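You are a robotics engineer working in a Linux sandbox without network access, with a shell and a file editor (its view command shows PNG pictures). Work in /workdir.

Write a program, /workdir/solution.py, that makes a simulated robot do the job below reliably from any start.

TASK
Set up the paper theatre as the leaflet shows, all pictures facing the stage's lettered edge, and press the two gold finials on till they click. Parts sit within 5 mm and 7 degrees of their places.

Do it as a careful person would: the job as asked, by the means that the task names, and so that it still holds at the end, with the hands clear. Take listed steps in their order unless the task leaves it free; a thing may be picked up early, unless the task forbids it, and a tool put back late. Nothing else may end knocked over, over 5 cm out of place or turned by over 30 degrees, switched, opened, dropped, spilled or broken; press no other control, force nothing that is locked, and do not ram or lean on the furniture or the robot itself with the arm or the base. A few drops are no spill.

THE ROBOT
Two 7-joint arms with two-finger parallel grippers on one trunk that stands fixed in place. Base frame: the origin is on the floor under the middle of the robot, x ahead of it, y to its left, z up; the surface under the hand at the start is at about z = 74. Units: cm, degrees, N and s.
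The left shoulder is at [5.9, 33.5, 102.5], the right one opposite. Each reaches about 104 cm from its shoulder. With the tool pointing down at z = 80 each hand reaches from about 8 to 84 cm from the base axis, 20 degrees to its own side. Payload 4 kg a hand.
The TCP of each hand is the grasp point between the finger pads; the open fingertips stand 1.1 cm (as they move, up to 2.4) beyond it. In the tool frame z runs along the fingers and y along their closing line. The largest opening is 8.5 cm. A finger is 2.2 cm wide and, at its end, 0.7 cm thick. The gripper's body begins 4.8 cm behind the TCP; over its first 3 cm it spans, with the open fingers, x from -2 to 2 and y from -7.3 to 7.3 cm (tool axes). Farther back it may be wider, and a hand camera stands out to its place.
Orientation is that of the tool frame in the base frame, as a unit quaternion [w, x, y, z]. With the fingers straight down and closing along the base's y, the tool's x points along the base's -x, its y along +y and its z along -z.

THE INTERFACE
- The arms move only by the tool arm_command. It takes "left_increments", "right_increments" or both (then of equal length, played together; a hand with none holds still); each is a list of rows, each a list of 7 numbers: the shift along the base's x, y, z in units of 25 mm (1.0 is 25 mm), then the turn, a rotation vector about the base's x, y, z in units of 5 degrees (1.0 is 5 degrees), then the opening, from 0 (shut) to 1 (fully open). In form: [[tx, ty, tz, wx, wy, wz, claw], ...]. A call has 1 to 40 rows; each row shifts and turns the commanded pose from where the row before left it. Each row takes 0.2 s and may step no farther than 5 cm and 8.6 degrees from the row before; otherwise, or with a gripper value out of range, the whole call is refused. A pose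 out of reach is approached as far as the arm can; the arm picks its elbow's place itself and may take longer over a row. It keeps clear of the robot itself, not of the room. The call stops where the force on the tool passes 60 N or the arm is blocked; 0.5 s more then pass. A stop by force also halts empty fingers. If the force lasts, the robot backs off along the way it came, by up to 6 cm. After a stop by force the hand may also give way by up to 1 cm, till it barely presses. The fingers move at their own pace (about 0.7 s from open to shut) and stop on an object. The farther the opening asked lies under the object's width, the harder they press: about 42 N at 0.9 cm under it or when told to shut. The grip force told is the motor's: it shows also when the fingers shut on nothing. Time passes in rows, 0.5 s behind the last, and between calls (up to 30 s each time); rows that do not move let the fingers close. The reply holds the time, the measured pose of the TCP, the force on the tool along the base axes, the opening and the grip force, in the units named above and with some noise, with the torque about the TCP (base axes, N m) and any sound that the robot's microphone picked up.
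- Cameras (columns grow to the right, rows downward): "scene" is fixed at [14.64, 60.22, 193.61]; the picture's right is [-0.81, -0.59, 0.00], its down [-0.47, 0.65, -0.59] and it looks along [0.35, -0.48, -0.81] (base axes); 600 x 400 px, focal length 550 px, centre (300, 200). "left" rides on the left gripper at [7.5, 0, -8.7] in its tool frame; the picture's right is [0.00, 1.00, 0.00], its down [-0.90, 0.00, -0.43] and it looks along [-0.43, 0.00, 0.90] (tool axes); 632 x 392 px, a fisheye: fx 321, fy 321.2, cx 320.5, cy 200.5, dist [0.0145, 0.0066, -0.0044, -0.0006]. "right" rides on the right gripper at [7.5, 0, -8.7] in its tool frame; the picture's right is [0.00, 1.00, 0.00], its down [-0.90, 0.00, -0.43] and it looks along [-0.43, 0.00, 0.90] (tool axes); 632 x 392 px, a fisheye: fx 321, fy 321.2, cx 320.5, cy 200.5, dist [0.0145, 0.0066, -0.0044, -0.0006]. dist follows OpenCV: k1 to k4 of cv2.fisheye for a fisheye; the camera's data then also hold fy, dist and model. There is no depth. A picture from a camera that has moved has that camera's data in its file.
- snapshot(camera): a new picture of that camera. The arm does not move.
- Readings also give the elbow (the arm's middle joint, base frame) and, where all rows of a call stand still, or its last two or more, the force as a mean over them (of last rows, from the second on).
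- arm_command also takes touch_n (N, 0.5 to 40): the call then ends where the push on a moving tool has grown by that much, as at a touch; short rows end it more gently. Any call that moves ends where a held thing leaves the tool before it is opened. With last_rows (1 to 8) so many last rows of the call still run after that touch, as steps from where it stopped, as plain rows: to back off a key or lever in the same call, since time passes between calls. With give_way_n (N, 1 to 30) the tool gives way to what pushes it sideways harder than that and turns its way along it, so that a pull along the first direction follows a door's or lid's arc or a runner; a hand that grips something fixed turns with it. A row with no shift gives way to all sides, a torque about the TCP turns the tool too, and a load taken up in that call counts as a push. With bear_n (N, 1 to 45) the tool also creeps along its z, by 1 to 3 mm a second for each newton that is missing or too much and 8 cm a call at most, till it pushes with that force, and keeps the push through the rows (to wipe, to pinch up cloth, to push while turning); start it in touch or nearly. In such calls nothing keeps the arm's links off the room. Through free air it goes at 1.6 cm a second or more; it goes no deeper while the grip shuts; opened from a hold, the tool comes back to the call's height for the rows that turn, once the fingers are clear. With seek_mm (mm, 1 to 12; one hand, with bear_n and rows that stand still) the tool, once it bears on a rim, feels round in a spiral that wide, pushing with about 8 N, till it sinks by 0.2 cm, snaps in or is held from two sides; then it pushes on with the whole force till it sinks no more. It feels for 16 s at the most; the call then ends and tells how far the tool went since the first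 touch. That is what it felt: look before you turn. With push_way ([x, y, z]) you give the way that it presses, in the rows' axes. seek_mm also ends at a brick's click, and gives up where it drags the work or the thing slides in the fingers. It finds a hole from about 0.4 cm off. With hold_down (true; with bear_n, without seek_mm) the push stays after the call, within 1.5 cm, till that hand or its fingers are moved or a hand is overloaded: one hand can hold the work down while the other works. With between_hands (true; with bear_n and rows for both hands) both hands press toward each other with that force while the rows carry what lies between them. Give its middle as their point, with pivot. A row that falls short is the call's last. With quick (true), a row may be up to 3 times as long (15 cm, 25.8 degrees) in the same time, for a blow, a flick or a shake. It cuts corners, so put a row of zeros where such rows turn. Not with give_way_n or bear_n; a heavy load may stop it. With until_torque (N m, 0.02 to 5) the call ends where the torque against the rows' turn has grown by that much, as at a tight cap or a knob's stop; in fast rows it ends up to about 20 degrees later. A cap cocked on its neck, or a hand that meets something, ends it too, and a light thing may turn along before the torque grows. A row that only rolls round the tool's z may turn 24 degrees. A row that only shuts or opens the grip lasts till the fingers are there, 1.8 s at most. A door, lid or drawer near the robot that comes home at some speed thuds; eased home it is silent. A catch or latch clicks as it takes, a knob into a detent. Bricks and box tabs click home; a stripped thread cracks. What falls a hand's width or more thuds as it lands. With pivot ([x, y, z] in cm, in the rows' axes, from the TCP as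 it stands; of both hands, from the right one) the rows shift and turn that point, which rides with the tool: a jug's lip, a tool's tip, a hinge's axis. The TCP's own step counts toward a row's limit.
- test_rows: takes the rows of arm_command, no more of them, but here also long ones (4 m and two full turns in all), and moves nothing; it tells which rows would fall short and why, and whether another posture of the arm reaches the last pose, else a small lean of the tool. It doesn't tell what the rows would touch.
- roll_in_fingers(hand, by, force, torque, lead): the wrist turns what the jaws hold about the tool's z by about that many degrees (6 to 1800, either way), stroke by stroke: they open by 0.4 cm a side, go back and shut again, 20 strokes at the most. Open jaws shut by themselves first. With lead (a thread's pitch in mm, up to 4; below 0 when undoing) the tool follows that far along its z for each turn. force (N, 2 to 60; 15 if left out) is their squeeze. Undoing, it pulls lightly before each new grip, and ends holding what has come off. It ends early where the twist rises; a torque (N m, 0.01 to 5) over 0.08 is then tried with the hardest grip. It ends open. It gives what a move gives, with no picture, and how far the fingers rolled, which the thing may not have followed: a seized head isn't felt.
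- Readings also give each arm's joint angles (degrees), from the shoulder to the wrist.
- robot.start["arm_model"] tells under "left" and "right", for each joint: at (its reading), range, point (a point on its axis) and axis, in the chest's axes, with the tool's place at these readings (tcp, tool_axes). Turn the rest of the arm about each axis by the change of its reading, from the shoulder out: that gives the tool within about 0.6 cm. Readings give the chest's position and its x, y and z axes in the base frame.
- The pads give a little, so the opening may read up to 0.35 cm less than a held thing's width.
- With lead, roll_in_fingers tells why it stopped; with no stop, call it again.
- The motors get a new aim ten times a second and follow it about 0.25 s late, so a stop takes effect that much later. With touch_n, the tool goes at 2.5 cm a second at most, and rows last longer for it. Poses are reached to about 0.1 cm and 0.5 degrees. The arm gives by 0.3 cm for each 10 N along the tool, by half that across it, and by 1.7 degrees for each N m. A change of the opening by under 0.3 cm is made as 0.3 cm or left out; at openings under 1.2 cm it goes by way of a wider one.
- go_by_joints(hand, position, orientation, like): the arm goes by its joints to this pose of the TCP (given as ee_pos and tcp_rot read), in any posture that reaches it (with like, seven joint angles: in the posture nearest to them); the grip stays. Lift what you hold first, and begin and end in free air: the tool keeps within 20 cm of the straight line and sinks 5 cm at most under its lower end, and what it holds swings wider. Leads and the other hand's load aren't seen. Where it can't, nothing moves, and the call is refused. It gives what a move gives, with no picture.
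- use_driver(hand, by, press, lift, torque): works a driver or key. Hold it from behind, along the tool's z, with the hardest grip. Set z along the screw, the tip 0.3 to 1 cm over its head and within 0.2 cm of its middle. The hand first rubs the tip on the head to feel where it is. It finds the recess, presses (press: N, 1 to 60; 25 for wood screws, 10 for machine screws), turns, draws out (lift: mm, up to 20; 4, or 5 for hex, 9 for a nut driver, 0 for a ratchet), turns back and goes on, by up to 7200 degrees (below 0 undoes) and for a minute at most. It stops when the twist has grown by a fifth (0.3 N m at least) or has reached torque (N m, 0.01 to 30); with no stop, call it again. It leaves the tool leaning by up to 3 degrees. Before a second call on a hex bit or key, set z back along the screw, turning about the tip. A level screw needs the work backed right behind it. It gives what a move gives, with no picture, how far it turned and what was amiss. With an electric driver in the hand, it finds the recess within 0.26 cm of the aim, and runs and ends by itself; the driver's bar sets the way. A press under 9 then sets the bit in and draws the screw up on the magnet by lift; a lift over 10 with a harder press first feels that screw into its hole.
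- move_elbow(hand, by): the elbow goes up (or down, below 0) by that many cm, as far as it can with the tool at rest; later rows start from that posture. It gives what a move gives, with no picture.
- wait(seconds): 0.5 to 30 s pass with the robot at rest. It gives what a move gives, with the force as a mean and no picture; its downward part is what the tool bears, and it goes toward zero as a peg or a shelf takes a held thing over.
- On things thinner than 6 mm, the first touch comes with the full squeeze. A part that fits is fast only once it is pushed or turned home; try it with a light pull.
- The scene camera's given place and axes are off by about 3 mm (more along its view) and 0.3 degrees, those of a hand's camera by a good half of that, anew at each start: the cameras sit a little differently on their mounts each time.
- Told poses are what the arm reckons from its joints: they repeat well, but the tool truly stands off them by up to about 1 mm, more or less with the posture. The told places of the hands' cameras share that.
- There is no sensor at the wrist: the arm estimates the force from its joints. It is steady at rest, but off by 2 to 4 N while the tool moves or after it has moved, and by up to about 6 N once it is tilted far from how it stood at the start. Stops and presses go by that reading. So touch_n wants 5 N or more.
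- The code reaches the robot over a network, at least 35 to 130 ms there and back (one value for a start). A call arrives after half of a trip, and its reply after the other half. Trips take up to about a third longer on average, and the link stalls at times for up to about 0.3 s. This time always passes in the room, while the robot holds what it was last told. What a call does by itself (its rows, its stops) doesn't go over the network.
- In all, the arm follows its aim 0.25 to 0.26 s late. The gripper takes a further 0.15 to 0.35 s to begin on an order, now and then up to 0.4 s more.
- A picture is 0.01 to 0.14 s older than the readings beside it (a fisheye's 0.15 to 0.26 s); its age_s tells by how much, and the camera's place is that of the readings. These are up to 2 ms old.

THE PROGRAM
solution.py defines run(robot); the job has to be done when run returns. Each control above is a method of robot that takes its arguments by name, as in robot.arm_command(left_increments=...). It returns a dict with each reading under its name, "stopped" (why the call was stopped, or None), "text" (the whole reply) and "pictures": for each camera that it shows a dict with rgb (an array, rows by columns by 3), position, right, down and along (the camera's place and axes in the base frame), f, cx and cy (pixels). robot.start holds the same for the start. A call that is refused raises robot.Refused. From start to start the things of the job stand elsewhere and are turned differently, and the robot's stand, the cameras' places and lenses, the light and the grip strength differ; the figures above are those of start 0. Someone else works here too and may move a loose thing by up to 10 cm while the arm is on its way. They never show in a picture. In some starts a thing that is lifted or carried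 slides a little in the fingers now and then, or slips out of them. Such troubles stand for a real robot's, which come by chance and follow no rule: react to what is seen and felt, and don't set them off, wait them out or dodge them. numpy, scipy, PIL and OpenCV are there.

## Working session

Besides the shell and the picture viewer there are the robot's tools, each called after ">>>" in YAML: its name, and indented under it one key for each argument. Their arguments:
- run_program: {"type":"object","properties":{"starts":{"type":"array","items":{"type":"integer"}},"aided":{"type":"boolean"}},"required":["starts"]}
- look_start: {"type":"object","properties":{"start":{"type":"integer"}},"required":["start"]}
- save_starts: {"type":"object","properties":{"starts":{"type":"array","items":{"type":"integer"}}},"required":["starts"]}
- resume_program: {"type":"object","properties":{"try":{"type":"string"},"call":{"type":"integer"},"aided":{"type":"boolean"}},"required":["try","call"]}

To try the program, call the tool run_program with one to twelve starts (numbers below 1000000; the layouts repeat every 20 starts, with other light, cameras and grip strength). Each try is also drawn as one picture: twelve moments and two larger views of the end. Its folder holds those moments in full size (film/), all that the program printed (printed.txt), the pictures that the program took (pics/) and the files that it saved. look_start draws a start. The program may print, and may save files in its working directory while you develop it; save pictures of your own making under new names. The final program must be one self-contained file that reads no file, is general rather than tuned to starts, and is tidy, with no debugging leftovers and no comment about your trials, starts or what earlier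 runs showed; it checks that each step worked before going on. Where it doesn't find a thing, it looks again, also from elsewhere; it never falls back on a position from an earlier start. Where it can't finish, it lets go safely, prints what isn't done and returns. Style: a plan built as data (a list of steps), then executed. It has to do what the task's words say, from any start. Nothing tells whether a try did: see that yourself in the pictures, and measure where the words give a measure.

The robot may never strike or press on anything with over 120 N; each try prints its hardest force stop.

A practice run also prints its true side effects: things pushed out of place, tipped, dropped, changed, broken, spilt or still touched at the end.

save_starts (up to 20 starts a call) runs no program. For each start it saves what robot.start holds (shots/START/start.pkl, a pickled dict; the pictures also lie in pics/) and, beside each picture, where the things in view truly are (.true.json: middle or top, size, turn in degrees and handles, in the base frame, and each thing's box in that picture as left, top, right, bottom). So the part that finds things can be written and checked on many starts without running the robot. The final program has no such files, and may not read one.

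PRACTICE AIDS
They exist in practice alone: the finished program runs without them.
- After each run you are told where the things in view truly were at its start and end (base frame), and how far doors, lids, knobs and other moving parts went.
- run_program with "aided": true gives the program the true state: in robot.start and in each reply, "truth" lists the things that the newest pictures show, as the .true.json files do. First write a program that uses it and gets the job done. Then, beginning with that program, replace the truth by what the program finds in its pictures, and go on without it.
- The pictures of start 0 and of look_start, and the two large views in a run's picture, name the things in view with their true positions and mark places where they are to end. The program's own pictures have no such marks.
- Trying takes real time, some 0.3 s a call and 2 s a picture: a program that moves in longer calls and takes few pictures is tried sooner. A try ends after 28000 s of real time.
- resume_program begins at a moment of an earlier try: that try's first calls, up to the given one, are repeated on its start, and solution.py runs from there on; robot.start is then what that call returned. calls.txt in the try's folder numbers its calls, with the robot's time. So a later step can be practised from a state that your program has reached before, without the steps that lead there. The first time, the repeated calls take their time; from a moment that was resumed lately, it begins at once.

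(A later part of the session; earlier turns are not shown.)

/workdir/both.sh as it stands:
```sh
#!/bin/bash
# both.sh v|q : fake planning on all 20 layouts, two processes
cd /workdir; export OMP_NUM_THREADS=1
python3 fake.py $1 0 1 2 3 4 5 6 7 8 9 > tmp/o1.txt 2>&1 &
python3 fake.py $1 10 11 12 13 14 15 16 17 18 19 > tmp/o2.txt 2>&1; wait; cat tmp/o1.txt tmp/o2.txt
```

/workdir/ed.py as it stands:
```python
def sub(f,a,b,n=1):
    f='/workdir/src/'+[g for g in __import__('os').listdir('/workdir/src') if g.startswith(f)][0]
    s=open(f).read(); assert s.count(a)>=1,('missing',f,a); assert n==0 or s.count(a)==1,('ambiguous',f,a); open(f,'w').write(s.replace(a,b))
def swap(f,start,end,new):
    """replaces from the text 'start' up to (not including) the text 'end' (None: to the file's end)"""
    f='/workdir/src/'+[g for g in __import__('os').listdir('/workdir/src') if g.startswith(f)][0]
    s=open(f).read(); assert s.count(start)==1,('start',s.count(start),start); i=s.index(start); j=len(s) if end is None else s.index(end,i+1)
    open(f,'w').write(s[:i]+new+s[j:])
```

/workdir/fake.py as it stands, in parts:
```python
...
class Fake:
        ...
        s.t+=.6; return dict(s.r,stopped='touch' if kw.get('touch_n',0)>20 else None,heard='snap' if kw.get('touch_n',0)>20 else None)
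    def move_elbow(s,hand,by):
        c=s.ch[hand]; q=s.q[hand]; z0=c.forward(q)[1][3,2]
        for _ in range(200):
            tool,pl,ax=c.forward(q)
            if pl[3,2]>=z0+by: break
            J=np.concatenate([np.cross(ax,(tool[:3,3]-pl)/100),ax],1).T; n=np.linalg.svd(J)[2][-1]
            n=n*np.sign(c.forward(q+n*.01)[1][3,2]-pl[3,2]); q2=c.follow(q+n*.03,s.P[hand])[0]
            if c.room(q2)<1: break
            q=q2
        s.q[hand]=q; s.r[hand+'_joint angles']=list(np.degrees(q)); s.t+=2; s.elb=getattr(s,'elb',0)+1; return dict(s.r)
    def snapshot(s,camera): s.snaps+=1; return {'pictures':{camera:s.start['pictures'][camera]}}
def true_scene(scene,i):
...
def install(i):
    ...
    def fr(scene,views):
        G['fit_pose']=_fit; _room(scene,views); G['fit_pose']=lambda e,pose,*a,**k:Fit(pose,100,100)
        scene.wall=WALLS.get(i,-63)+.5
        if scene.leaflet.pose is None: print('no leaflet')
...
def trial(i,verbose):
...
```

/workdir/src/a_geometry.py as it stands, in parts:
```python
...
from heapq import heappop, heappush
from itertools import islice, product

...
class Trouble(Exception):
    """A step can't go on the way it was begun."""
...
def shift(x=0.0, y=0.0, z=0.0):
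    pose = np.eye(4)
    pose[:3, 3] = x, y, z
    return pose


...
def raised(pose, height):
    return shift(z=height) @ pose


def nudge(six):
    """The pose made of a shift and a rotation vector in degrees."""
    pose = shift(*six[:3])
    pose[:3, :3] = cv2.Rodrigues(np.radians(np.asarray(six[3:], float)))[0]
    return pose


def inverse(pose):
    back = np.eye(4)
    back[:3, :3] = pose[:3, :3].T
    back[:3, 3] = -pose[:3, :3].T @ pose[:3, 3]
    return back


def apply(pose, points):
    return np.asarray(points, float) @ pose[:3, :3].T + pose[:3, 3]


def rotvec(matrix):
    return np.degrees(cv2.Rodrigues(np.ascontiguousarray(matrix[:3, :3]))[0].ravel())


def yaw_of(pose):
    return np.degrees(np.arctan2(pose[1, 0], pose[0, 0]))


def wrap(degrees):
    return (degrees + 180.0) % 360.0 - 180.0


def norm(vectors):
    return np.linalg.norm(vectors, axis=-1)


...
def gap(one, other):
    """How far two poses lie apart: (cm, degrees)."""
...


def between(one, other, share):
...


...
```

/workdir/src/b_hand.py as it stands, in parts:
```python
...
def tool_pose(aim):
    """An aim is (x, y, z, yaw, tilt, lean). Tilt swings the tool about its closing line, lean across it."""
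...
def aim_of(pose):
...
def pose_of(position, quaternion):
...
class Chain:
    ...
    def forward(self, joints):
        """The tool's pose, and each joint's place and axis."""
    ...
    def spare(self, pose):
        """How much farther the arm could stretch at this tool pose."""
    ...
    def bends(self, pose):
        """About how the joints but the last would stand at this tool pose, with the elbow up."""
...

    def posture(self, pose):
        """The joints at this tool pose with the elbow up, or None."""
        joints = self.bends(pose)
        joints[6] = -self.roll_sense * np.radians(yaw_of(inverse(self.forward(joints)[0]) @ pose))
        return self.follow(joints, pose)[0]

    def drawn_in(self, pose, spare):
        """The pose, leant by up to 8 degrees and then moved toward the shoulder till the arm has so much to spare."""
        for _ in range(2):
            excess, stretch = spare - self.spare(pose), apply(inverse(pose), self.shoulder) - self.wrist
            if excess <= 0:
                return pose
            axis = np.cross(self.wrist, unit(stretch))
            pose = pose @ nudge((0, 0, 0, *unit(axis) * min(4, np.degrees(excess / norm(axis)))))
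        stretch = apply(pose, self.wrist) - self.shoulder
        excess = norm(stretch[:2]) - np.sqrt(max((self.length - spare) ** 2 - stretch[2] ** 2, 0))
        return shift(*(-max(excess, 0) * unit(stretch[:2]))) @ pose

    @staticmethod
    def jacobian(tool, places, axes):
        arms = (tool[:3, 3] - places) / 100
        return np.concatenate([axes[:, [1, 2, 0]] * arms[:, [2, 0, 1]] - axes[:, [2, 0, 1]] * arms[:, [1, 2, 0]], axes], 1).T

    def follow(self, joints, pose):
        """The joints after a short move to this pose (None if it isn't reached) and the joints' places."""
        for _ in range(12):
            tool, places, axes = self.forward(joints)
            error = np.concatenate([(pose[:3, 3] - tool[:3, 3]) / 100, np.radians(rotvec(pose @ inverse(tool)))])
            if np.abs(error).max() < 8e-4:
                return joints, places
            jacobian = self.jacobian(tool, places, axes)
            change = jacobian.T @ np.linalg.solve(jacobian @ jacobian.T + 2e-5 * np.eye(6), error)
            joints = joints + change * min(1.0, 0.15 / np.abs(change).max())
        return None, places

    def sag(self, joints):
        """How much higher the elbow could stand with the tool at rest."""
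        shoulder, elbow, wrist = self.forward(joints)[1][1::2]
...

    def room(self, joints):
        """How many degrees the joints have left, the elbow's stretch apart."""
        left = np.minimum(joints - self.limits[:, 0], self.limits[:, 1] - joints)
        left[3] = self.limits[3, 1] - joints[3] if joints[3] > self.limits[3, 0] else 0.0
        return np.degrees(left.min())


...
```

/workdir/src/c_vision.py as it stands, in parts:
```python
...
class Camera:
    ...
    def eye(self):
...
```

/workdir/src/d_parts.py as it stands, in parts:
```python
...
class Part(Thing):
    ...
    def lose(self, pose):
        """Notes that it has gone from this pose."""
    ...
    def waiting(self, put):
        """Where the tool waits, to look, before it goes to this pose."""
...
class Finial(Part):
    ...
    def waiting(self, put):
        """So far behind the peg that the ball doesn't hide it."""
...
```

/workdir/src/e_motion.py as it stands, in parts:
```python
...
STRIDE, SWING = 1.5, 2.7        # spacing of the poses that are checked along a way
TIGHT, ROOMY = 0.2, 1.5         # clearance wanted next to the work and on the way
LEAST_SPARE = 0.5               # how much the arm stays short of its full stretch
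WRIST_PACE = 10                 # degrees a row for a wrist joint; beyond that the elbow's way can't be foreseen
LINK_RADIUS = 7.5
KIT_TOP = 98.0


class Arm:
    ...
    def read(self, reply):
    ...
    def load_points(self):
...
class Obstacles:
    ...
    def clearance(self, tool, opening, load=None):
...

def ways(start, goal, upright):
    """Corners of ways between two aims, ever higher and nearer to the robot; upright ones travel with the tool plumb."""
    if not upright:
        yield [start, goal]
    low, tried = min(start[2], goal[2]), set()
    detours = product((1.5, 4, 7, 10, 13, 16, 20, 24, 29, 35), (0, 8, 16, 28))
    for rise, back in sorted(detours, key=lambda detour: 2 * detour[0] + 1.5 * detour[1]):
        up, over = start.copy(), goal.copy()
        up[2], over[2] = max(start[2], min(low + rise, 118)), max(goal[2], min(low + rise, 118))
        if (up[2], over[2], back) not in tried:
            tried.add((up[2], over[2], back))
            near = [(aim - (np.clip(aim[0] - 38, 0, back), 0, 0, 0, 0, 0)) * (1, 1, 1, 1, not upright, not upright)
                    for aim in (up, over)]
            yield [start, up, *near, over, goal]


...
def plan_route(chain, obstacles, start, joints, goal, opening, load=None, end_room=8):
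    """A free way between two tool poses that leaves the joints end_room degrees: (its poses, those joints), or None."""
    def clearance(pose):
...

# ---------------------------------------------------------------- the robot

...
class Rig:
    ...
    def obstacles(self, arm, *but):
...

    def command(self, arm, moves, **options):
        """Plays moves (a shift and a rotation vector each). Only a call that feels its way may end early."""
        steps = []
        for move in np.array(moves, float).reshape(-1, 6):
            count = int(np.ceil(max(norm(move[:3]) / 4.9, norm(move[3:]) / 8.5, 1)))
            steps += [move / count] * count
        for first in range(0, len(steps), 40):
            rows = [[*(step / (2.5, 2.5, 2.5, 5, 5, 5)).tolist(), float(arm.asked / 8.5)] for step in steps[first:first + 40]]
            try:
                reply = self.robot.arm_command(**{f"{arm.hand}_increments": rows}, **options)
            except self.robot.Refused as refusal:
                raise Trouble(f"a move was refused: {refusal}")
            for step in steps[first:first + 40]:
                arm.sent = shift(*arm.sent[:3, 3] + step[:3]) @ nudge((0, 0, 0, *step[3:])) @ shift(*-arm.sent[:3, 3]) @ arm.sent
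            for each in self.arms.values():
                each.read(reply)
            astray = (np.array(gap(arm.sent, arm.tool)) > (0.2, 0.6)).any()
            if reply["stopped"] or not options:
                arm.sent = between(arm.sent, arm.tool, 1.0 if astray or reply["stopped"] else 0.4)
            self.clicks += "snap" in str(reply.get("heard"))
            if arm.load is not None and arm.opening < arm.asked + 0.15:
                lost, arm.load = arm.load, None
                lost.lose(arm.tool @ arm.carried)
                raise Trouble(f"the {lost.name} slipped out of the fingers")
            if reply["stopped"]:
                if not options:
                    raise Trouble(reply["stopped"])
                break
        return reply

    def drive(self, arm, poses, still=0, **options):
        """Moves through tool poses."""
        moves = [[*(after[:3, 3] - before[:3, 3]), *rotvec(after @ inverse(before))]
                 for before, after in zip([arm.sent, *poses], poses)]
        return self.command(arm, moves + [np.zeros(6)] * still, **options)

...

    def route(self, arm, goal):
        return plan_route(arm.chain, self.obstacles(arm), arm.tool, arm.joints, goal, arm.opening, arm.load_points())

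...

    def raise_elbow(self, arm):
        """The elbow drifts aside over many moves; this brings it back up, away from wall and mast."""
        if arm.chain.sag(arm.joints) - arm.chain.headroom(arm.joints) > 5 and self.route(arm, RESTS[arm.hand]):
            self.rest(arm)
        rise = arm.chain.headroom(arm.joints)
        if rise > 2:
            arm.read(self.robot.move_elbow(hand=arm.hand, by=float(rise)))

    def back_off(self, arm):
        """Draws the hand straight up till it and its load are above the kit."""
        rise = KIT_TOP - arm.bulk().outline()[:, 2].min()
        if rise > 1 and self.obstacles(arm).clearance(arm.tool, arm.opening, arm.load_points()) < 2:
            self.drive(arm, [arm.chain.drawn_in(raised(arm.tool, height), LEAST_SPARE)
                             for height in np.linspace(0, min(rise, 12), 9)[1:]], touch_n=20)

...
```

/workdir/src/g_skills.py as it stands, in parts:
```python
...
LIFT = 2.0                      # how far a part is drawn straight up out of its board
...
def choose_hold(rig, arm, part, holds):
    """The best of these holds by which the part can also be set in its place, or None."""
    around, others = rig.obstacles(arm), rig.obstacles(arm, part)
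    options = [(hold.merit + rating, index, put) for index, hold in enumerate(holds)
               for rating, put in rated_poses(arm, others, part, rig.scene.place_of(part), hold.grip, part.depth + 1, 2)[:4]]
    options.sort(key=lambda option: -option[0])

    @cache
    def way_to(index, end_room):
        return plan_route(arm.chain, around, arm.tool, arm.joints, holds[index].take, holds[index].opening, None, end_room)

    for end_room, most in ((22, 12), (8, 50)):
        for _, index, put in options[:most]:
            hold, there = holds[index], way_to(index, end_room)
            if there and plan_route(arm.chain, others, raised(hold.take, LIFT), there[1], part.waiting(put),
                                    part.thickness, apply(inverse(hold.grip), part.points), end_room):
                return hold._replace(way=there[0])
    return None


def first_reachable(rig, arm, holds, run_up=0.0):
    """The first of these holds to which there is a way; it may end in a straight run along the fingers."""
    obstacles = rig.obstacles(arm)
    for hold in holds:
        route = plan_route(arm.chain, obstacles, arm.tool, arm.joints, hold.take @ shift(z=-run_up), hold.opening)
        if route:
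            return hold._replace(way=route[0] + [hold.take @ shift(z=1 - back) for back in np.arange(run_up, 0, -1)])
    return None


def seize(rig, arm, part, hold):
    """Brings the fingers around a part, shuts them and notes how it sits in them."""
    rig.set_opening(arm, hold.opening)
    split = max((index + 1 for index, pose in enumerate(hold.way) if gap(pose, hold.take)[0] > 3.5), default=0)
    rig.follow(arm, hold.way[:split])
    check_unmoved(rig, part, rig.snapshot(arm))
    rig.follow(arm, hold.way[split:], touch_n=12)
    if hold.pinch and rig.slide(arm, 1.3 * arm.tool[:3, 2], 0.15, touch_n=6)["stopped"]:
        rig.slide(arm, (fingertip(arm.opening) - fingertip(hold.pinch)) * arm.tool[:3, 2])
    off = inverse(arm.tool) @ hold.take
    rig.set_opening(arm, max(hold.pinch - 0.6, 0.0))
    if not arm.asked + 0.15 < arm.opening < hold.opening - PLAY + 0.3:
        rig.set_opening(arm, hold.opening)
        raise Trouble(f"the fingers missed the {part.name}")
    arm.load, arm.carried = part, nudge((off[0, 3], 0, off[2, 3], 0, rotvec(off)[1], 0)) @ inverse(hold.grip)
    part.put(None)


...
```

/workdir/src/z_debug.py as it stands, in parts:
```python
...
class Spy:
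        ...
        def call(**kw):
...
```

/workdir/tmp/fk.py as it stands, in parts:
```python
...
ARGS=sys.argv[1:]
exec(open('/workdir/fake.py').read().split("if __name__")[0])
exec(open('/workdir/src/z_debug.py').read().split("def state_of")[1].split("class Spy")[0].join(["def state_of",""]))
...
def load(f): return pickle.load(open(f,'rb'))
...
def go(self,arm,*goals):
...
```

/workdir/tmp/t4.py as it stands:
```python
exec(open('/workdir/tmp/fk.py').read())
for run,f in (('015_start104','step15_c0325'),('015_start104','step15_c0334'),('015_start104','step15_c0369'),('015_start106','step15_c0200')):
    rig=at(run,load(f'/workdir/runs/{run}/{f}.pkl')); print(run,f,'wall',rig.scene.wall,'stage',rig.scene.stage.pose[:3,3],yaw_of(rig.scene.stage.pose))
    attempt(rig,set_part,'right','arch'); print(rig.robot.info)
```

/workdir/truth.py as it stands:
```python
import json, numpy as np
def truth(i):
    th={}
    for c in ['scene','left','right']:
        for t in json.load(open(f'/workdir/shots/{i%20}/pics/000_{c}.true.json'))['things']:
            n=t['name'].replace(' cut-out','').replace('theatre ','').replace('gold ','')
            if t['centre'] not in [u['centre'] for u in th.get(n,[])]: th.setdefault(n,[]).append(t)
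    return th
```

```bash
cd /workdir && cp -r src tmp/src_before_leaps
cat > tmp/e.py <<'EOF'
from ed import *
import re
swap('b','    def posture(self, pose):','    def drawn_in(','''    def posture(self, pose, twist):
        """The joints at this tool pose with the elbow up, but for so much twist of the upper arm; or None."""
        joints = self.bends(pose)
        joints[[2, 6]] = np.radians([twist, -self.roll_sense * yaw_of(inverse(self.forward(joints)[0]) @ pose)])
        joints = self.follow(joints, pose, np.arange(7) != 2)[0]
        return None if joints is None else np.radians(wrap(np.degrees(joints)))

''')
swap('b','    @staticmethod\n    def jacobian(','    def room(self','''    def follow(self, joints, pose, free=True):
        """The joints after a short move of the free ones to this pose (None if it isn't reached) and the joints' places."""
        for _ in range(12):
            tool, places, axes = self.forward(joints)
            error = np.concatenate([(pose[:3, 3] - tool[:3, 3]) / 100, np.radians(rotvec(pose @ inverse(tool)))])
            if np.abs(error).max() < 8e-4:
                return joints, places
            jacobian = free * np.concatenate([np.cross(axes, tool[:3, 3] - places) / 100, axes], 1).T
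            change = jacobian.T @ np.linalg.solve(jacobian @ jacobian.T + 2e-5 * np.eye(6), error)
            joints = joints + change * min(1.0, 0.15 / np.abs(change).max())
        return None, places

''')
swap('e','def ways(start, goal, upright):','# ---------------------------------------------------------------- the robot','''def detours(start, goal, upright):
    """The corners that lead away from two aims, ever higher and nearer to the robot; upright ones end with the tool plumb."""
    low, tried = min(start[2], goal[2]), set()
    for rise, back in sorted(product((0, 1.5, 4, 7, 10, 13, 16, 20, 24, 29, 35), (0, 8, 16, 28)),
                             key=lambda detour: 2 * detour[0] + 1.5 * detour[1]):
        legs = []
        for x, y, z, yaw, tilt, lean in (start, goal):
            height, slant = max(z, min(low + rise, 118)), (0, 0) if upright else (tilt, lean)
            legs.append(((x, y, z, yaw, tilt, lean), (x, y, height, yaw, tilt, lean),
                         (x - np.clip(x - 38, 0, back), y, height, yaw, *slant)))
        if tuple(legs) not in tried:
            tried.add(tuple(legs))
            yield legs


def spread(count):
    """The numbers from 1 up to count, coarse to fine, so that a fault shows early."""
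    return sorted(range(1, count + 1), key=lambda index: -(index & -index))


class Planner:
    """Finds free ways for one arm with a given opening and load.

    A way is a list of tool poses. Where the hand has to turn far, it holds a leap, which leaves the elbow up.
    """

    def __init__(self, chain, obstacles, opening, load=None):
        self.chain, self.obstacles = chain, obstacles
        self.clearance = partial(obstacles.clearance, opening=opening, load=load)

    def clear_poses(self, corners, end_rooms):
        """Poses along these corners, closer together in narrow places; None if something is in the way."""
        aims, ends = [corners[0]], set()
        for start, end in zip(corners, corners[1:]):
            count = int(np.ceil(max(norm((end - start)[:3]) / STRIDE, norm((end - start)[3:]) / SWING) - 1e-6))
            aims += list(np.linspace(start, end, count + 1)[1:])
            ends.add(len(aims) - 1)
        poses, rooms = {}, {}
        for index in spread(len(aims) - 1):
            pose = self.chain.drawn_in(tool_pose(aims[index]), LEAST_SPARE)
            away = min(0.3 * norm(pose[:2, 3] - end[:2]) + 0.04 * norm(aims[index][3:] - end[3:]) + least
                       for end, least in zip(corners[[0, -1]], end_rooms))
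            poses[index], rooms[index] = pose, self.clearance(pose)
            if rooms[index] < min(ROOMY, away):
                return None
        chosen, last = [], 0
        for index in range(1, len(aims)):
            if index in ends or rooms[index] < ROOMY or index - last >= 3:
                chosen += [poses[index]] * (2 if index in ends else 1)
                last = index
        return chosen

    def glide(self, joints, corners, *end_rooms):
        """Straight moves along these corners: (their poses from the first corner on, the joints at the last), or None."""
        poses, way = self.clear_poses(np.array(corners), end_rooms), [tool_pose(corners[0])]
        if poses is None:
            return None
        joint_room = min(5.0, self.chain.room(joints) - 1)
        link_room = min(0.0, self.obstacles.link_room(self.chain.forward(joints)[1]) - 0.5)
        for pose in poses:
            earlier, (joints, places) = joints, self.chain.follow(joints, pose)
            if joints is None or self.chain.room(joints) < joint_room or self.obstacles.link_room(places) < link_room:
                return None
            count = int(np.degrees(np.abs(joints - earlier)[4:].max()) / WRIST_PACE) + 1
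            if count > 3:
                return None
            way += [between(way[-1], pose, index / count) for index in range(1, count)] + [pose]
        return way, joints

    def can_leap(self, one, other):
        """Whether the way by the joints between two postures is free, and as straight and level as the robot asks."""
        count = int(np.degrees(np.abs(other - one) / (1.4, 1.4, 2, 2, 3.5, 3.5, 3.5)).max()) + 1
        start, end = (self.chain.forward(joints)[0][:3, 3] for joints in (one, other))
        link_room = min(0.0, self.obstacles.link_room(self.chain.forward(one)[1]) - 0.5)
        for index in spread(count + 1):
            tool, places, _ = self.chain.forward(one + (other - one) * (index - 1) / count)
            aside = norm(np.linspace(start, end, 20) - tool[:3, 3]).min()
            if (aside > 17 or tool[2, 3] < min(start[2], end[2]) - 3.5
                    or self.clearance(tool) < ROOMY or self.obstacles.link_room(places) < link_room):
                return False
        return True

    def postures(self, pose, room):
        """The postures at a tool pose that leave the joints so many degrees and the links free, the plainest first."""
        for twist in TWISTS if self.chain.spare(pose) >= LEAST_SPARE and self.clearance(pose) >= TIGHT else ():
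            joints = self.chain.posture(pose, twist)
            if joints is not None and self.chain.room(joints) >= room and self.obstacles.link_room(self.chain.forward(joints)[1]) > 0:
                yield joints

    def route(self, start, joints, goal, room=8):
        """A free way between two tool poses that leaves the joints so many degrees: (the way, those joints), or None."""
        posture = next(self.postures(goal, room), None)
        if posture is None:
            return None
        first, last, tight = aim_of(start), aim_of(goal), min(TIGHT, self.clearance(start) - 0.05)
        last[3] = first[3] + wrap(last[3] - first[3])
        for out, back in islice(detours(first, last, False), 14 if np.degrees(np.abs(posture - joints)).max() < 60 else 0):
            found = self.glide(joints, out + back[::-1], tight, TIGHT)
            if found and self.chain.room(found[1]) >= room and abs(np.degrees(found[1] - posture)[2]) < 25:
                return found[0][1:], found[1]
        leave = cache(lambda corners: self.glide(joints, corners, tight, ROOMY))
        arrive = cache(lambda corners: self.glide(posture, corners, TIGHT, ROOMY))
        for upright in (False, True) if max(abs(first[4]), abs(last[4])) > 25 else (False,):
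            for out, back in detours(first, last, upright):
                if leave(out) and arrive(back):
                    (rising, one), (sinking, other) = leave(out), arrive(back)
                    if self.chain.spare(sinking[-1]) > 1.5 and self.can_leap(one, other):
                        return [*rising[1:], Leap(sinking[-1], other), *sinking[-2::-1]], posture
        return None


''')
sub('e','''LINK_RADIUS = 7.5
KIT_TOP = 98.0
''','''TWISTS = (0, -15, 15, -30, 30, -45, 45)
LINK_RADIUS = 7.5
KIT_TOP = 98.0

# A move by the joints, to a tool pose in a given posture.
Leap = namedtuple("Leap", "pose joints")
''')
swap('e','    def command(self, arm, moves','    def drive(','''    def call(self, arm, aim, control, **arguments):
        """Sends the arm to an aim by one of the robot's controls, takes the readings in and sees that the load is still held."""
        try:
            reply = control(**arguments)
        except self.robot.Refused as refusal:
            raise Trouble(f"a move was refused: {refusal}")
        for each in self.arms.values():
            each.read(reply)
        feeling, astray = "touch_n" in arguments, (np.array(gap(aim, arm.tool)) > (0.2, 0.6)).any()
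        arm.sent = between(aim, arm.tool, 1.0 if reply["stopped"] else 0.0 if feeling else 1.0 if astray else 0.4)
        self.clicks += "snap" in str(reply.get("heard"))
        if arm.load is not None and arm.opening < arm.asked + 0.15:
            lost, arm.load = arm.load, None
            lost.lose(arm.tool @ arm.carried)
            raise Trouble(f"the {lost.name} slipped out of the fingers")
        if reply["stopped"] and not feeling:
            raise Trouble(reply["stopped"])
        return reply

    def command(self, arm, moves, **options):
        """Plays moves (a shift and a rotation vector each). Only a call that feels its way may end early."""
        steps = []
        for move in np.array(moves, float).reshape(-1, 6):
            count = int(np.ceil(max(norm(move[:3]) / 4.9, norm(move[3:]) / 8.5, 1)))
            steps += [move / count] * count
        for first in range(0, len(steps), 40):
            rows, aim = [], arm.sent
            for step in steps[first:first + 40]:
                rows.append([*(step / (2.5, 2.5, 2.5, 5, 5, 5)).tolist(), float(arm.asked / 8.5)])
                aim = shift(*aim[:3, 3] + step[:3]) @ nudge((0, 0, 0, *step[3:])) @ shift(*-aim[:3, 3]) @ aim
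            reply = self.call(arm, aim, self.robot.arm_command, **{f"{arm.hand}_increments": rows}, **options)
            if reply["stopped"]:
                break
        return reply

    def leap(self, arm, pose, joints):
        self.call(arm, pose, self.robot.go_by_joints, hand=arm.hand, position=pose[:3, 3].tolist(),
                  orientation=np.roll(Rotation.from_matrix(pose[:3, :3]).as_quat(), 1).tolist(), like=np.degrees(joints).tolist())

''')
swap('e','    def route(self, arm, goal):','    def go(','''    def planner(self, arm):
        return Planner(arm.chain, self.obstacles(arm), arm.opening, arm.load_points())

    def route(self, arm, goal):
        return self.planner(arm).route(arm.tool, arm.joints, goal)

    def follow(self, arm, way, **options):
        for leaping, run in groupby(way, lambda step: isinstance(step, Leap)):
            steps = list(run)
            if leaping:
                self.leap(arm, *steps[0])
            elif self.drive(arm, steps, still=0 if options else 1, **options)["stopped"]:
                raise Trouble(f"the {arm.hand} hand touched something on its way")
            if gap(steps[0].pose if leaping else steps[-1], arm.tool)[0] > 1.5:
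                raise Trouble(f"the {arm.hand} arm fell short")

''')
swap('e','    def raise_elbow(','    def back_off(','')
sub('a','from itertools import islice, product','from itertools import groupby, islice, product')
for f in ('f_looking','g_skills'):
    s=open(f'/workdir/src/{f}.py').read(); s=re.sub(r' *rig\.raise_elbow\(\w+\)\n','',s); open(f'/workdir/src/{f}.py','w').write(s)
sub('g','''        return plan_route(arm.chain, around, arm.tool, arm.joints, holds[index].take, holds[index].opening, None, end_room)
''','''        return Planner(arm.chain, around, holds[index].opening).route(arm.tool, arm.joints, holds[index].take, room)
''')
sub('g','def way_to(index, end_room):','def way_to(index, room):')
swap('g','    for end_room, most in ((22, 12), (8, 50)):','    return None\n\n\ndef first_r','''    for room, most in ((22, 12), (10, 50)):
        for _, index, put in options[:most]:
            hold, there = holds[index], way_to(index, room)
            laden = Planner(arm.chain, others, part.thickness, apply(inverse(hold.grip), part.points))
            if there and laden.route(raised(hold.take, LIFT), there[1], part.waiting(put), room):
                return hold._replace(way=there[0])
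''')
sub('g','plan_route(arm.chain, obstacles, arm.tool, arm.joints, hold.take @ shift(z=-run_up), hold.opening)','Planner(arm.chain, obstacles, hold.opening).route(arm.tool, arm.joints, hold.take @ shift(z=-run_up))')
sub('g','''    split = max((index + 1 for index, pose in enumerate(hold.way) if gap(pose, hold.take)[0] > 3.5), default=0)
''','''    split = max((index + 1 for index, step in enumerate(hold.way) if isinstance(step, Leap) or gap(step, hold.take)[0] > 3.5),
                default=0)
''')
s=open('/workdir/fake.py').read()
a=s.index('    def move_elbow'); b=s.index('    def snapshot')
s=s[:a]+'''    def go_by_joints(s,hand,position,orientation,like):
        h=hand; q=np.radians(like); s.t+=np.degrees(np.abs(q-s.q[h])).max()/20+.7; s.q[h]=q; s.P[h]=pose_of(position,orientation); s.elb=getattr(s,'elb',0)+1
        s.r[h+'_ee_pos']=position; s.r[h+'_tcp_rot']=orientation; s.r[h+'_joint angles']=like
        return dict(s.r,stopped=None)
'''+s[b:]
open('/workdir/fake.py','w').write(s)
EOF
PYTHONPATH=$PYTHONPATH:/workdir python3 tmp/e.py; grep -n "plan_route\|raise_elbow" src/*.py; cat > tmp/why.py <<'EOF'
def why(rig,arm,goal,most=3):
    P=rig.planner(arm); c=arm.chain; ob=P.obstacles
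    print('from',aim_of(arm.tool),'J',np.degrees(arm.joints).round(),'clear',round(P.clearance(arm.tool),2),'link',round(ob.link_room(c.forward(arm.joints)[1]),1),'to',aim_of(goal),'clear',round(P.clearance(goal),2),'spare',round(c.spare(goal),1))
    for tw in TWISTS[:3]:
        q=c.posture(goal,tw); print('  twist',tw,None if q is None else (np.degrees(q).round(),round(c.room(q)),round(ob.link_room(c.forward(q)[1]),1)))
    q=next(P.postures(goal,8),None)
    if q is None: return
    s=''
    for up in (False,True):
        for out,back in detours(aim_of(arm.tool),aim_of(goal),up):
            a=P.glide(arm.joints,out,min(TIGHT,P.clearance(arm.tool)-.05),ROOMY); b=P.glide(q,back,TIGHT,ROOMY)
            s+='x' if not a and not b else 'o' if not a else 'b' if not b else 's' if c.spare(b[0][-1])<1.5 else 'Y' if P.can_leap(a[1],b[1]) else 'l'
        s+=' '
    print('  ',s)
EOF
export OMP_NUM_THREADS=1; (WHY=2 python3 tmp/t4.py > tmp/o2.txt 2>&1 & python3 fake.py v 4 > tmp/o1.txt 2>&1; wait; cat tmp/o2.txt; cut -c1-220 tmp/o1.txt)
```

```text
015_start104 step15_c0325 wall -57.5 stage [62.7  3.2 77. ] 162.43726188870002
     seize right [ 54.2 -36.5  80.7  -9.9  20.    0. ] pinch 0 merit 5.1 grip [  0.4  -0.    3.9 180.   20.    0. ]
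     OK robot 55 cpu 6
 | put [ 64.8  10.7  95.4 -17.8  20.    0. ] spare 1.9 room 2.00 J [ 44.  59.  -0.  29.  18.  82. 117.]
015_start104 step15_c0334 wall -58.0 stage [62.7  3.1 77. ] 161.83189983472468
     seize right [ 54.2 -36.6  80.7 -10.1  20.    0. ] pinch 0 merit 5.1 grip [  0.4  -0.    3.9 180.   20.    0. ]
     OK robot 48 cpu 6
 | put [ 64.8  10.6  95.4 -18.4  20.    0. ] spare 1.9 room 2.00 J [ 44.  59.  -0.  29.  18.  82. 117.]
015_start104 step15_c0369 wall -58.5 stage [62.7  3.1 77. ] 161.71106134134016
     OK robot 26 cpu 1
 | put [ 64.2  10.7  95.9 -18.4  30.3   0. ] spare 4.8 room 2.00 J [ 48.  54.   0.  44.  29.  71. 107.]
015_start106 step15_c0200 wall -62.5 stage [59.3 -0.3 77. ] 95.12517772315186
     seize right [ 64.3 -42.1  80.7 179.5  20.    0. ] pinch 0 merit 5.6 grip [-0.4  0.   3.9 -0.  20.   0. ]
     OK robot 44 cpu 4
 | put [67.1 -0.  95.4 95.1 20.  -0. ] spare 3.7 room 2.00 J [  20.   55.    0.   38.  -20.   82. -103.]
    6 cpu  0.7 surv 
   26 cpu  0.2 cali right 
   58 cpu  0.3 cali left 
   85 cpu  1.9 set_ left cottage take [ 67.4  29.5  82.1 -90.    0.    0. ] grip z7.7 spare 11.0 room 1.59 | put [ 61.5  -0.9  83.4 162.    0.    0. ] spare 7.1 room 2.00 J [ 31.  57.  -0.  52.   0.  70. -13.]
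  114 cpu  2.0 set_ left fir tree take [ 67.4  40.5  84.4 -90.    0.    0. ] grip z10.0 spare 10.3 room 1.61 | put [ 54.6   1.3  85.7 162.    0.    0. ] spare 13.4 room 2.00 J [ 33.  46.  -0.  72.   0.  62. -15.]
  151 cpu  2.4 set_ right apple tree take [  66.5  -21.8   84.7 -100.   -10.     0. ] grip z10.3 spare 12.0 room 2.00 | put [ 68.2  -3.1  86.  162.  -10.    0. ] spare 6.4 room 2.00 J [ 29.  57.   0.  50.   8.  66. -50.]
  188 cpu  6.5 set_ left backdrop take [75.4 36.  88.7 90.   0.   0. ] grip z14.3 spare 1.9 room 2.00 | put [ 60.3  -4.6  90.  -18.    0.   -0. ] spare 4.6 room 2.00 J [ 35.  56.   0.  43.  -0.  81. 163.]
  233 cpu  2.0 set_ left tulip take [60.4 28.5 82.8 90.   0.   0. ] grip z8.4 spare 17.7 room 2.00 | put [ 62.8   3.2  84.1 -18.    0.    0. ] spare 7.9 room 0.82 J [ 22.  57. -15.  55.  13.  70. 164.]
  284 cpu  3.0 set_ left sunflower take [60.4 37.8 82.3 90.  40.   0. ] grip z7.9 spare 16.8 room 2.00 | put [ 55.2   5.7  83.6 -18.   40.   -0. ] spare 35.9 room 0.68 J [ 32.  37.  -4. 121. 141.  21.  25.]
  330 cpu  6.2 set_ right pink flower take [  58.1  -20.6   83.3 -100.   -10.     0. ] grip z8.9 spare 20.4 room 2.00 | put [ 69.    1.5  84.6 162.  -10.    2. ] spare 2.9 room 0.28 J [ 32.  65.   0.  35.   9.  76. -52.]
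  382 cpu  4.0 set_ left toadstool take [53.4 32.  80.2 90.   0.   0. ] grip z5.8 spare 25.3 room 2.00 | put [ 60.2   8.9  81.5 -18.    0.    0. ] spare 13.1 room 0.46 J [ 17.  52. -15.  70.  13.  59. 165.]
  428 cpu  5.1 set_ right snail take [  49.8  -18.7   79.7 -100.   -10.     0. ] grip z5.3 spare 28.7 room 1.55 | put [ 68.2   6.3  81.  162.  -10.   -0. ] spare 2.2 room 0.64 J [ 36.  69.   0.  31.   8.  74. -56.]
  465 cpu  1.9 set_ right first post take [  59.6  -29.6   89.9 -160.     0.     0. ] grip z15.5 spare 16.5 room 2.00 | put [  53.3   14.5   90.2 -158.     0.     0. ] spare 3.4 room 2.00 J [ 44.  59.  -5.  38.   4.  84.
  503 cpu  6.2 set_ right second post take [ 66.4 -30.5  89.8 -80.   30.    0. ] grip z15.4 spare 11.1 room 2.00 | put [76.8  6.7 90.2 22.  30.   0. ] spare 5.6 room 2.00 J [ 26.  58. -14.  47.  23.  47. 160.]
  519 cpu  1.9 sigh right 
  563 cpu 13.8 set_ right arch take [ 54.3 -36.6  80.7 -10.   20.    0. ] grip z3.9 spare 34.7 room 1.57 | put [ 64.8  10.8  95.4 -18.   20.    0. ] spare 1.8 room 2.00 J [ 44.  60.  -0.  29.  18.  82. 117.]
   lay [ 53.2 -39.8  80.3 168.1  32.    0. ] 95.0 -> [ 33.6 -28.   78.5  -0.  -60.    0. ] 3.0 J [ -3.  66. -15.  83.   4.  92. 167.]
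  643 cpu  4.1 pres right first finial take [ 32.6 -28.   77.   -0.  -20.    0. ] grip z1.5 spare 35.6 room 0.59 | put [ 52.8  14.7  95.4 162.  -20.   -0. ] spare 6.4 room 0.78 J [ 54.  49.   0.  51.  20.  75. -76.]
   lay [  62.1  -21.7   80.3 -100.1   16.    -0. ] 95.0 -> [ 33.4 -33.4  78.4  24.  -66.    0. ] 13.0 J [  20.   68.   15.   83.    3.   94. -163.]
  724 cpu  4.4 pres right second finial take [ 32.7 -33.6  76.9  30.  -30.    0. ] grip z1.4 spare 32.4 room 0.50 | put [  76.3    6.6   95.3 -168.   -30.    -0. ] spare 4.1 room 0.35 J [ 33.  56.  -0.  41.  13.  55. -26
start 4: robot 724 s, cpu 67 s, snaps 79 elbows 56 lays 2 []
```

```bash
cd /workdir && sed -i 's/scene.wall=WALLS.get(i,-63)+.5/end=WALLS.get(i,-63); scene.wall=end+np.clip(-58-end,.5,2)/' fake.py && timeout 570 ./both.sh q | cut -c1-200
```

```text
(no output)
```

```bash
cd /workdir && cat tmp/o1.txt tmp/o2.txt | cut -c1-170; pgrep -f fake.py
```

```text
   lay [ 77.7 -31.7  80.3  17.6  16.    0. ] 95.0 -> [ 33.5 -22.7  78.1 -24.  -72.    0. ] 7.0 J [-10.  73. -15.  81. -12.  94. 160.]
   lay [ 66.3 -52.6  78.8 -89.9   0.    0. ] 160.0 -> [ 33.5 -33.3  77.9  24.  -72.   -0. ] 97.0 J [  20.   74.   15.   78.    3.   99. -163.]
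   lay [  32.4  -33.8   78.7 -148.5   16.     0. ] 95.0 -> [ 39.6 -21.7  78.7 -36.   18.    0. ] 93.0 J [ 27.  32.  -8. 132.  66.  23.  48.]
   lay [ 40.8 -22.6  78.7 146.1  32.    0. ] 95.0 -> [ 33.6 -28.   78.5  -0.  -60.    0. ] 3.0 J [ -3.  66. -15.  83.   4.  92. 167.]
start 0: robot 720 s, cpu 84 s, snaps 85 elbows 47 lays 4 []
   lay [ 49.9 -25.9  80.3 -29.9  32.    0. ] 95.0 -> [ 33.6 -28.   78.5  -0.  -60.    0. ] 3.0 J [ -3.  66. -15.  83.   4.  92. 167.]
   lay [ 71.6 -18.6  78.8 -23.    8.    0. ] 80.0 -> [ 33.5 -22.7  78.1 -24.  -72.   -0. ] 0.0 J [-10.  73. -15.  80. -12.  94. 159.]
start 1: robot 696 s, cpu 90 s, snaps 79 elbows 47 lays 2 []
no leaflet
   lay [ 74.8 -32.5  80.3  97.7  32.    0. ] 95.0 -> [ 33.6 -28.   78.5  -0.  -60.    0. ] 3.0 J [ -3.  66. -15.  83.   4.  92. 167.]
   lay [  55.6  -30.8   80.3 -115.1   16.     0. ] 95.0 -> [ 33.5 -22.7  78.1 -24.  -72.    0. ] 7.0 J [-10.  73. -15.  81. -12.  94. 159.]
start 10: robot 640 s, cpu 73 s, snaps 79 elbows 41 lays 2 []
   lay [ 69.3 -18.6  80.4  64.9   0.    0. ] 95.0 -> [ 40.  -22.   78.8  -0.    0.    0. ] 95.0 J [ 18.  32.   0. 123.  -0.  25. 162.]
   lay [ 41.  -22.2  78.7 168.7  32.    0. ] 95.0 -> [ 33.6 -28.   78.5  -0.  -60.    0. ] 3.0 J [ -3.  66. -15.  83.   4.  92. 167.]
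   lay [  61.9  -21.1   80.3 -124.5   16.     0. ] 95.0 -> [ 33.5 -22.7  78.1 -24.  -72.    0. ] 7.0 J [-10.  73. -15.  81. -12.  94. 159.]
start 11: robot 617 s, cpu 58 s, snaps 82 elbows 35 lays 3 []
   lay [  60.4  -31.    80.3 -124.5   32.     0. ] 95.0 -> [ 33.6 -28.   78.5  -0.  -60.    0. ] 3.0 J [ -3.  66. -15.  83.   4.  92. 167.]
   lay [ 71.  -28.   80.3 100.   32.    0. ] 95.0 -> [ 33.6 -28.   78.5  -0.  -60.    0. ] 3.0 J [ -3.  66. -15.  83.   4.  92. 167.]
start 12: robot 755 s, cpu 85 s, snaps 79 elbows 49 lays 2 []
   TROUBLE ['right', 'first post'] the right hand finds no grip for the first post 
   lay [ 60.1 -17.8  78.7 100.   32.   -0. ] 90.0 -> [ 33.6 -28.   78.5  -0.  -60.    0. ] 2.0 J [ -3.  66. -15.  83.   4.  92. 167.]
   lay [ 64.6 -27.6  80.4   5.    8.   -0. ] 95.0 -> [ 33.5 -22.7  78.2 -24.  -72.    0. ] 15.0 J [-12.  74. -17.  81. -11.  94. 158.]
start 13: robot 628 s, cpu 116 s, snaps 75 elbows 42 lays 2 ["['right', 'first post']: the right hand finds no grip for the first post"]
   lay [ 58.6 -28.6  80.4   5.    8.   -0. ] 95.0 -> [ 33.5 -22.7  78.2 -24.  -72.    0. ] 15.0 J [-12.  74. -18.  81. -10.  94. 157.]
   lay [ 86.6 -35.1  78.6 -14.4  24.    0. ] 90.0 -> [ 39.6 -40.4  78.7  48.   18.   -0. ] 95.0 J [-28.  32.   1. 132. -57.  21. -49.]
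   lay [ 41.  -40.   78.7 179.7  32.    0. ] 95.0 -> [ 33.6 -28.   78.5  -0.  -60.    0. ] 3.0 J [ -3.  66. -15.  83.   4.  92. 167.]
start 14: robot 585 s, cpu 47 s, snaps 82 elbows 33 lays 3 []
   lay [ 79.1 -37.5  80.4 -54.4   8.   -0. ] 95.0 -> [ 40.  -22.   78.8  -0.    0.    0. ] 103.0 J [ 18.  32.   0. 123.  -0.  25. 162.]
   lay [ 41.  -22.1  78.7 176.4  32.    0. ] 95.0 -> [ 33.6 -28.   78.6  -0.  -60.    0. ] 9.0 J [ -3.  66. -15.  83.   4.  92. 167.]
   lay [ 52.  -36.4  80.3 -99.6  32.    0. ] 95.0 -> [ 33.6 -28.   78.5  -0.  -60.    0. ] 3.0 J [ -3.  66. -15.  83.   4.  92. 167.]
start 15: robot 646 s, cpu 70 s, snaps 82 elbows 42 lays 3 []
   lay [ 64.5 -23.5  80.6 -99.6   8.    0. ] 95.0 -> [ 33.8 -39.2  77.9  24.  -72.    0. ] 15.0 J [  14.   73.   15.   80.    9.   96. -161.]
   lay [ 48.9 -23.6  80.3 -73.9  32.   -0. ] 95.0 -> [ 33.6 -28.   78.5  -0.  -60.   -0. ] 3.0 J [ -3.  66. -15.  83.   4.  92. 167.]
start 16: robot 547 s, cpu 51 s, snaps 79 elbows 29 lays 2 []
```

```bash
cd /workdir && export OMP_NUM_THREADS=1; (timeout 200 python3 -X faulthandler -c "
import faulthandler,sys; faulthandler.dump_traceback_later(150); sys.argv=['x','v','2']; exec(open('fake.py').read())" > tmp/o1.txt 2>&1 & timeout 200 python3 -u -c "
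import faulthandler,sys; faulthandler.dump_traceback_later(150); sys.argv=['x','v','17']; exec(open('fake.py').read())" > tmp/o2.txt 2>&1; wait; cut -c1-200 tmp/o1.txt | tail -25;  cut -c1-200 tmp/o2.txt | tail -22)
```

```text
Timeout (0:02:30)!
Thread 0x00007f93ec558780 (most recent call first):
  File "/workdir/src/a_geometry.py", line 130 in distance
  File "/workdir/src/e_motion.py", line 129 in clearance
  File "/workdir/src/e_motion.py", line 179 in clear_poses
  File "/workdir/src/e_motion.py", line 191 in glide
  File "/workdir/src/e_motion.py", line 237 in <lambda>
  File "/workdir/src/e_motion.py", line 241 in route
  File "/workdir/src/e_motion.py", line 335 in route
  File "/workdir/src/e_motion.py", line 350 in go
  File "/workdir/src/g_skills.py", line 396 in set_down
  File "<string>", line 70 in set_down
  File "/workdir/src/g_skills.py", line 409 in grip_for_peg
  File "/workdir/src/g_skills.py", line 429 in press_finial
  File "<string>", line 85 in trial
  File "<string>", line 93 in <module>
  File "<string>", line 2 in <module>
    6 cpu  0.4 surv 
   26 cpu  0.3 cali right 
   57 cpu  0.4 cali left 
   93 cpu  3.1 set_ left cottage take [ 66.9  24.4  82.1 -92.    0.    0. ] grip z7.7 spare 10.9 room 1.59 | put [64.3  6.1 83.4 -6.   0.  -0. ] spare 8.0 room 2.00 J [ 25.  56.  -0.  55.   0.  68. 16
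  137 cpu  3.7 set_ left fir tree take [ 67.3  35.5  84.4 -92.   10.    0. ] grip z10.0 spare 10.3 room 1.68 | put [71.3  5.4 85.7 -6.  10.  -0. ] spare 6.1 room 2.00 J [ 24.  58.   0.  48.   3.  64. 
  165 cpu  3.1 set_ right apple tree take [ 69.1 -22.8  84.7 -79.    0.    0. ] grip z10.3 spare 7.9 room 2.00 | put [57.1  6.9 86.  -6.   0.  -0. ] spare 6.6 room 2.00 J [ 33.  56. -13.  51.  11.  73
  200 cpu  2.8 set_ left backdrop take [75.1 30.6 88.7 88.   0.   0. ] grip z14.3 spare 2.2 room 2.00 | put [ 64.7   9.9  90.  174.    0.   -0. ] spare 7.6 room 2.00 J [ 21.  51.  -0.  54.   0.  75. -
  237 cpu  5.0 set_ left tulip take [ 59.9  23.7  82.8 -92.    0.    0. ] grip z8.4 spare 17.5 room 2.00 | put [63.8  1.8 84.1 -6.   0.  -0. ] spare 6.3 room 0.82 J [ 28.  58.   0.  49.  -0.  72. 158.
  284 cpu  5.6 set_ left sunflower take [ 60.3  34.8  82.6 -92.   20.    0. ] grip z8.2 spare 16.8 room 2.00 | put [69.9  1.1 83.9 -6.  20.   0. ] spare 10.7 room 0.27 J [ 30.  53.   0.  64.  11.  45.
  311 cpu  4.2 set_ right pink flower take [ 60.4 -22.9  83.5 -79.   30.    0. ] grip z9.1 spare 15.2 room 2.00 | put [55.5  2.6 84.8 -6.  30.   0. ] spare 21.7 room 0.25 J [49. 42.  3. 93. 41. 34. 94
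  344 cpu  6.1 set_ left toadstool take [ 53.   27.7  79.6  88.  -10.    0. ] grip z5.2 spare 25.7 room 1.45 | put [ 67.2  -3.2  80.9 174.  -10.    0. ] spare 6.3 room 0.38 J [ 33.  61.   0.  50.   5.
  375 cpu  2.6 set_ right snail take [ 52.4 -26.   79.7 -79.  -10.    0. ] grip z5.3 spare 25.1 room 1.55 | put [ 59.2  -2.4  81.   -6.  -10.    0. ] spare 6.7 room 0.64 J [ 19.  63. -23.  51.  15.  7
  405 cpu  9.0 set_ right first post take [ 65.2 -32.6  89.9   1.   15.    0. ] grip z15.5 spare 19.1 room 2.00 | put [75.3 -7.4 90.2 14.  15.  -0. ] spare 4.9 room 2.00 J [  8.  62. -44.  43.  44.  7
  464 cpu  3.5 set_ right second post take [ 72.3 -31.3  89.9  21.    0.    0. ] grip z15.5 spare 4.4 room 2.00 | put [50.5 -4.7 90.2 14.   0.  -0. ] spare 17.1 room 2.00 J [ 32.  37.  -0.  82.   0.  
  513 cpu  1.3 sigh right 
  567 cpu  4.4 set_ right arch take [  63.5  -41.    80.8 -169.     0.     0. ] grip z4.0 spare 14.6 room 2.00 | put [63.  -6.  95.5 -6.   0.   0. ] spare 5.6 room 2.00 J [ 25.  49.  -0.  47.   0.  84
   lay [ 66.2 -24.1  80.3 -73.9  16.    0. ] 95.0 -> [ 33.5 -39.3  78.1  24.  -72.   -0. ] 7.0 J [  14.   73.   15.   81.    9.   96. -161.]
  653 cpu  8.0 pres right first finial take [ 32.5 -39.9  77.   15.  -20.    0. ] grip z1.5 spare 36.1 room 0.59 | put [  75.    -7.7   95.4 -141.   -20.     0. ] spare 5.9 room 0.40 J [17. 51.  0. 48
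   lay [  67.4  -44.1   80.4 -125.9   -0.     0. ] 95.0 -> [ 40.  -22.   78.8   0.    0.    0. ] 95.0 J [ 18.  32.   0. 123.   0.  25. 162.]
   lay [ 41.  -22.1  78.7 176.   32.    0. ] 95.0 -> [ 33.6 -28.   78.5  -0.  -60.    0. ] 3.0 J [ -3.  66. -15.  83.   4.  92. 167.]
  758 cpu 13.1 pres right second finial take [ 32.6 -28.   77.   -0.  -20.    0. ] grip z1.5 spare 35.5 room 0.59 | put [ 50.   -4.6  95.4 174.  -20.    0. ] spare 23.3 room 0.78 J [ 42.  25.   1.  96
start 17: robot 758 s, cpu 77 s, snaps 82 elbows 43 lays 3 []
```

```bash
cd /workdir && cat > tmp/t5.py <<'EOF'
exec(open('/workdir/tmp/fk.py').read().split("_seize=seize")[0])
_route=Planner.route
N=[0]
def route(self,start,joints,goal,room=8):
    t=time.time(); r=_route(self,start,joints,goal,room)
    if r is None and time.time()-t>.4:
        N[0]+=1
        if N[0]<5:
            print('SLOW FAIL',round(time.time()-t,1),[f.name for f in traceback.extract_stack()][-5:-1],aim_of(start),np.degrees(joints).round(),'->',aim_of(goal)); s=''
            q=next(self.postures(goal,room)); print(np.degrees(q).round(),'clear',self.clearance(start),self.clearance(goal))
            for up in (False,True):
                for out,back in detours(aim_of(start),aim_of(goal),up):
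                    a=self.glide(joints,out,min(TIGHT,self.clearance(start)-.05),ROOMY); b=self.glide(q,back,TIGHT,ROOMY)
                    s+='x' if not a and not b else 'o' if not a else 'b' if not b else 's' if self.chain.spare(b[0][-1])<1.5 else 'Y' if self.can_leap(a[1],b[1]) else 'l'
                s+=' '
            print(s,flush=True)
        else: sys.exit()
    return r
Planner.route=route
for i in ARGS: trial(int(i),False)
EOF
export OMP_NUM_THREADS=1; (FIRST=16 timeout 300 python3 tmp/t5.py 2 > tmp/o1.txt 2>&1 & FIRST=12 timeout 300 python3 tmp/t5.py 13 > tmp/o2.txt 2>&1; wait; cut -c1-220 tmp/o1.txt tmp/o2.txt)
```

```text
SLOW FAIL 1.7 ['set_down', 'set_down', 'go', 'route'] [ 49.1 -36.9  80.4 -23.   24.    0. ] [ -2.  31.  -5. 131. 106.  13.  51.] -> [ 33.6 -22.7  78.1 -24.  -72.    0. ]
[-10.  73. -15.  80. -12.  95. 159.] clear 2.0 2.0
llooooooooooooooooooxoooxxoxxxxxx xooxooooxoooooooooooxoooxxoxxxxxx 
SLOW FAIL 1.7 ['set_down', 'set_down', 'go', 'route'] [ 49.1 -36.9  80.4 -23.   24.    0. ] [ -2.  31.  -5. 131. 106.  13.  51.] -> [ 33.6 -39.3  78.1  24.  -72.    0. ]
[  14.   73.   15.   80.    9.   96. -161.] clear 2.0 2.0
lloooooooooooooooxooxoxoxxxxxxxxx xooxooooxooooooooxooxoxoxxxxxxxxx 
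SLOW FAIL 1.7 ['set_down', 'set_down', 'go', 'route'] [ 49.1 -36.9  80.4 -23.   24.    0. ] [ -2.  31.  -5. 131. 106.  13.  51.] -> [ 33.6 -28.7  78.1 -24.  -72.    0. ]
[-17.  74. -15.  79.  -6.  97. 162.] clear 2.0 2.0
lloooooooooooooooxooxoxoxxxxxxxxx xooxooooxooooooooxooxoxoxxxxxxxxx 
SLOW FAIL 1.7 ['set_down', 'set_down', 'go', 'route'] [ 49.1 -36.9  80.4 -23.   24.    0. ] [ -2.  31.  -5. 131. 106.  13.  51.] -> [ 33.6 -33.3  78.1  24.  -72.    0. ]
[ -4.  78. -30.  77.  28. 108. 165.] clear 2.0 2.0
llooxooxoxxooxxxxxxxxxxxxxxxxxxxx xooxxooxxxxooxxxxxxxxxxxxxxxxxxxx 
   lay [ 60.1 -17.8  78.7 100.   32.   -0. ] 90.0 -> [ 33.6 -28.   78.5  -0.  -60.    0. ] 2.0 J [ -3.  66. -15.  83.   4.  92. 167.]
   lay [ 64.6 -27.6  80.4   5.    8.   -0. ] 95.0 -> [ 33.5 -22.7  78.2 -24.  -72.    0. ] 15.0 J [-12.  74. -17.  81. -11.  94. 158.]
start 13: robot 335 s, cpu 19 s, snaps 43 elbows 26 lays 2 []
```

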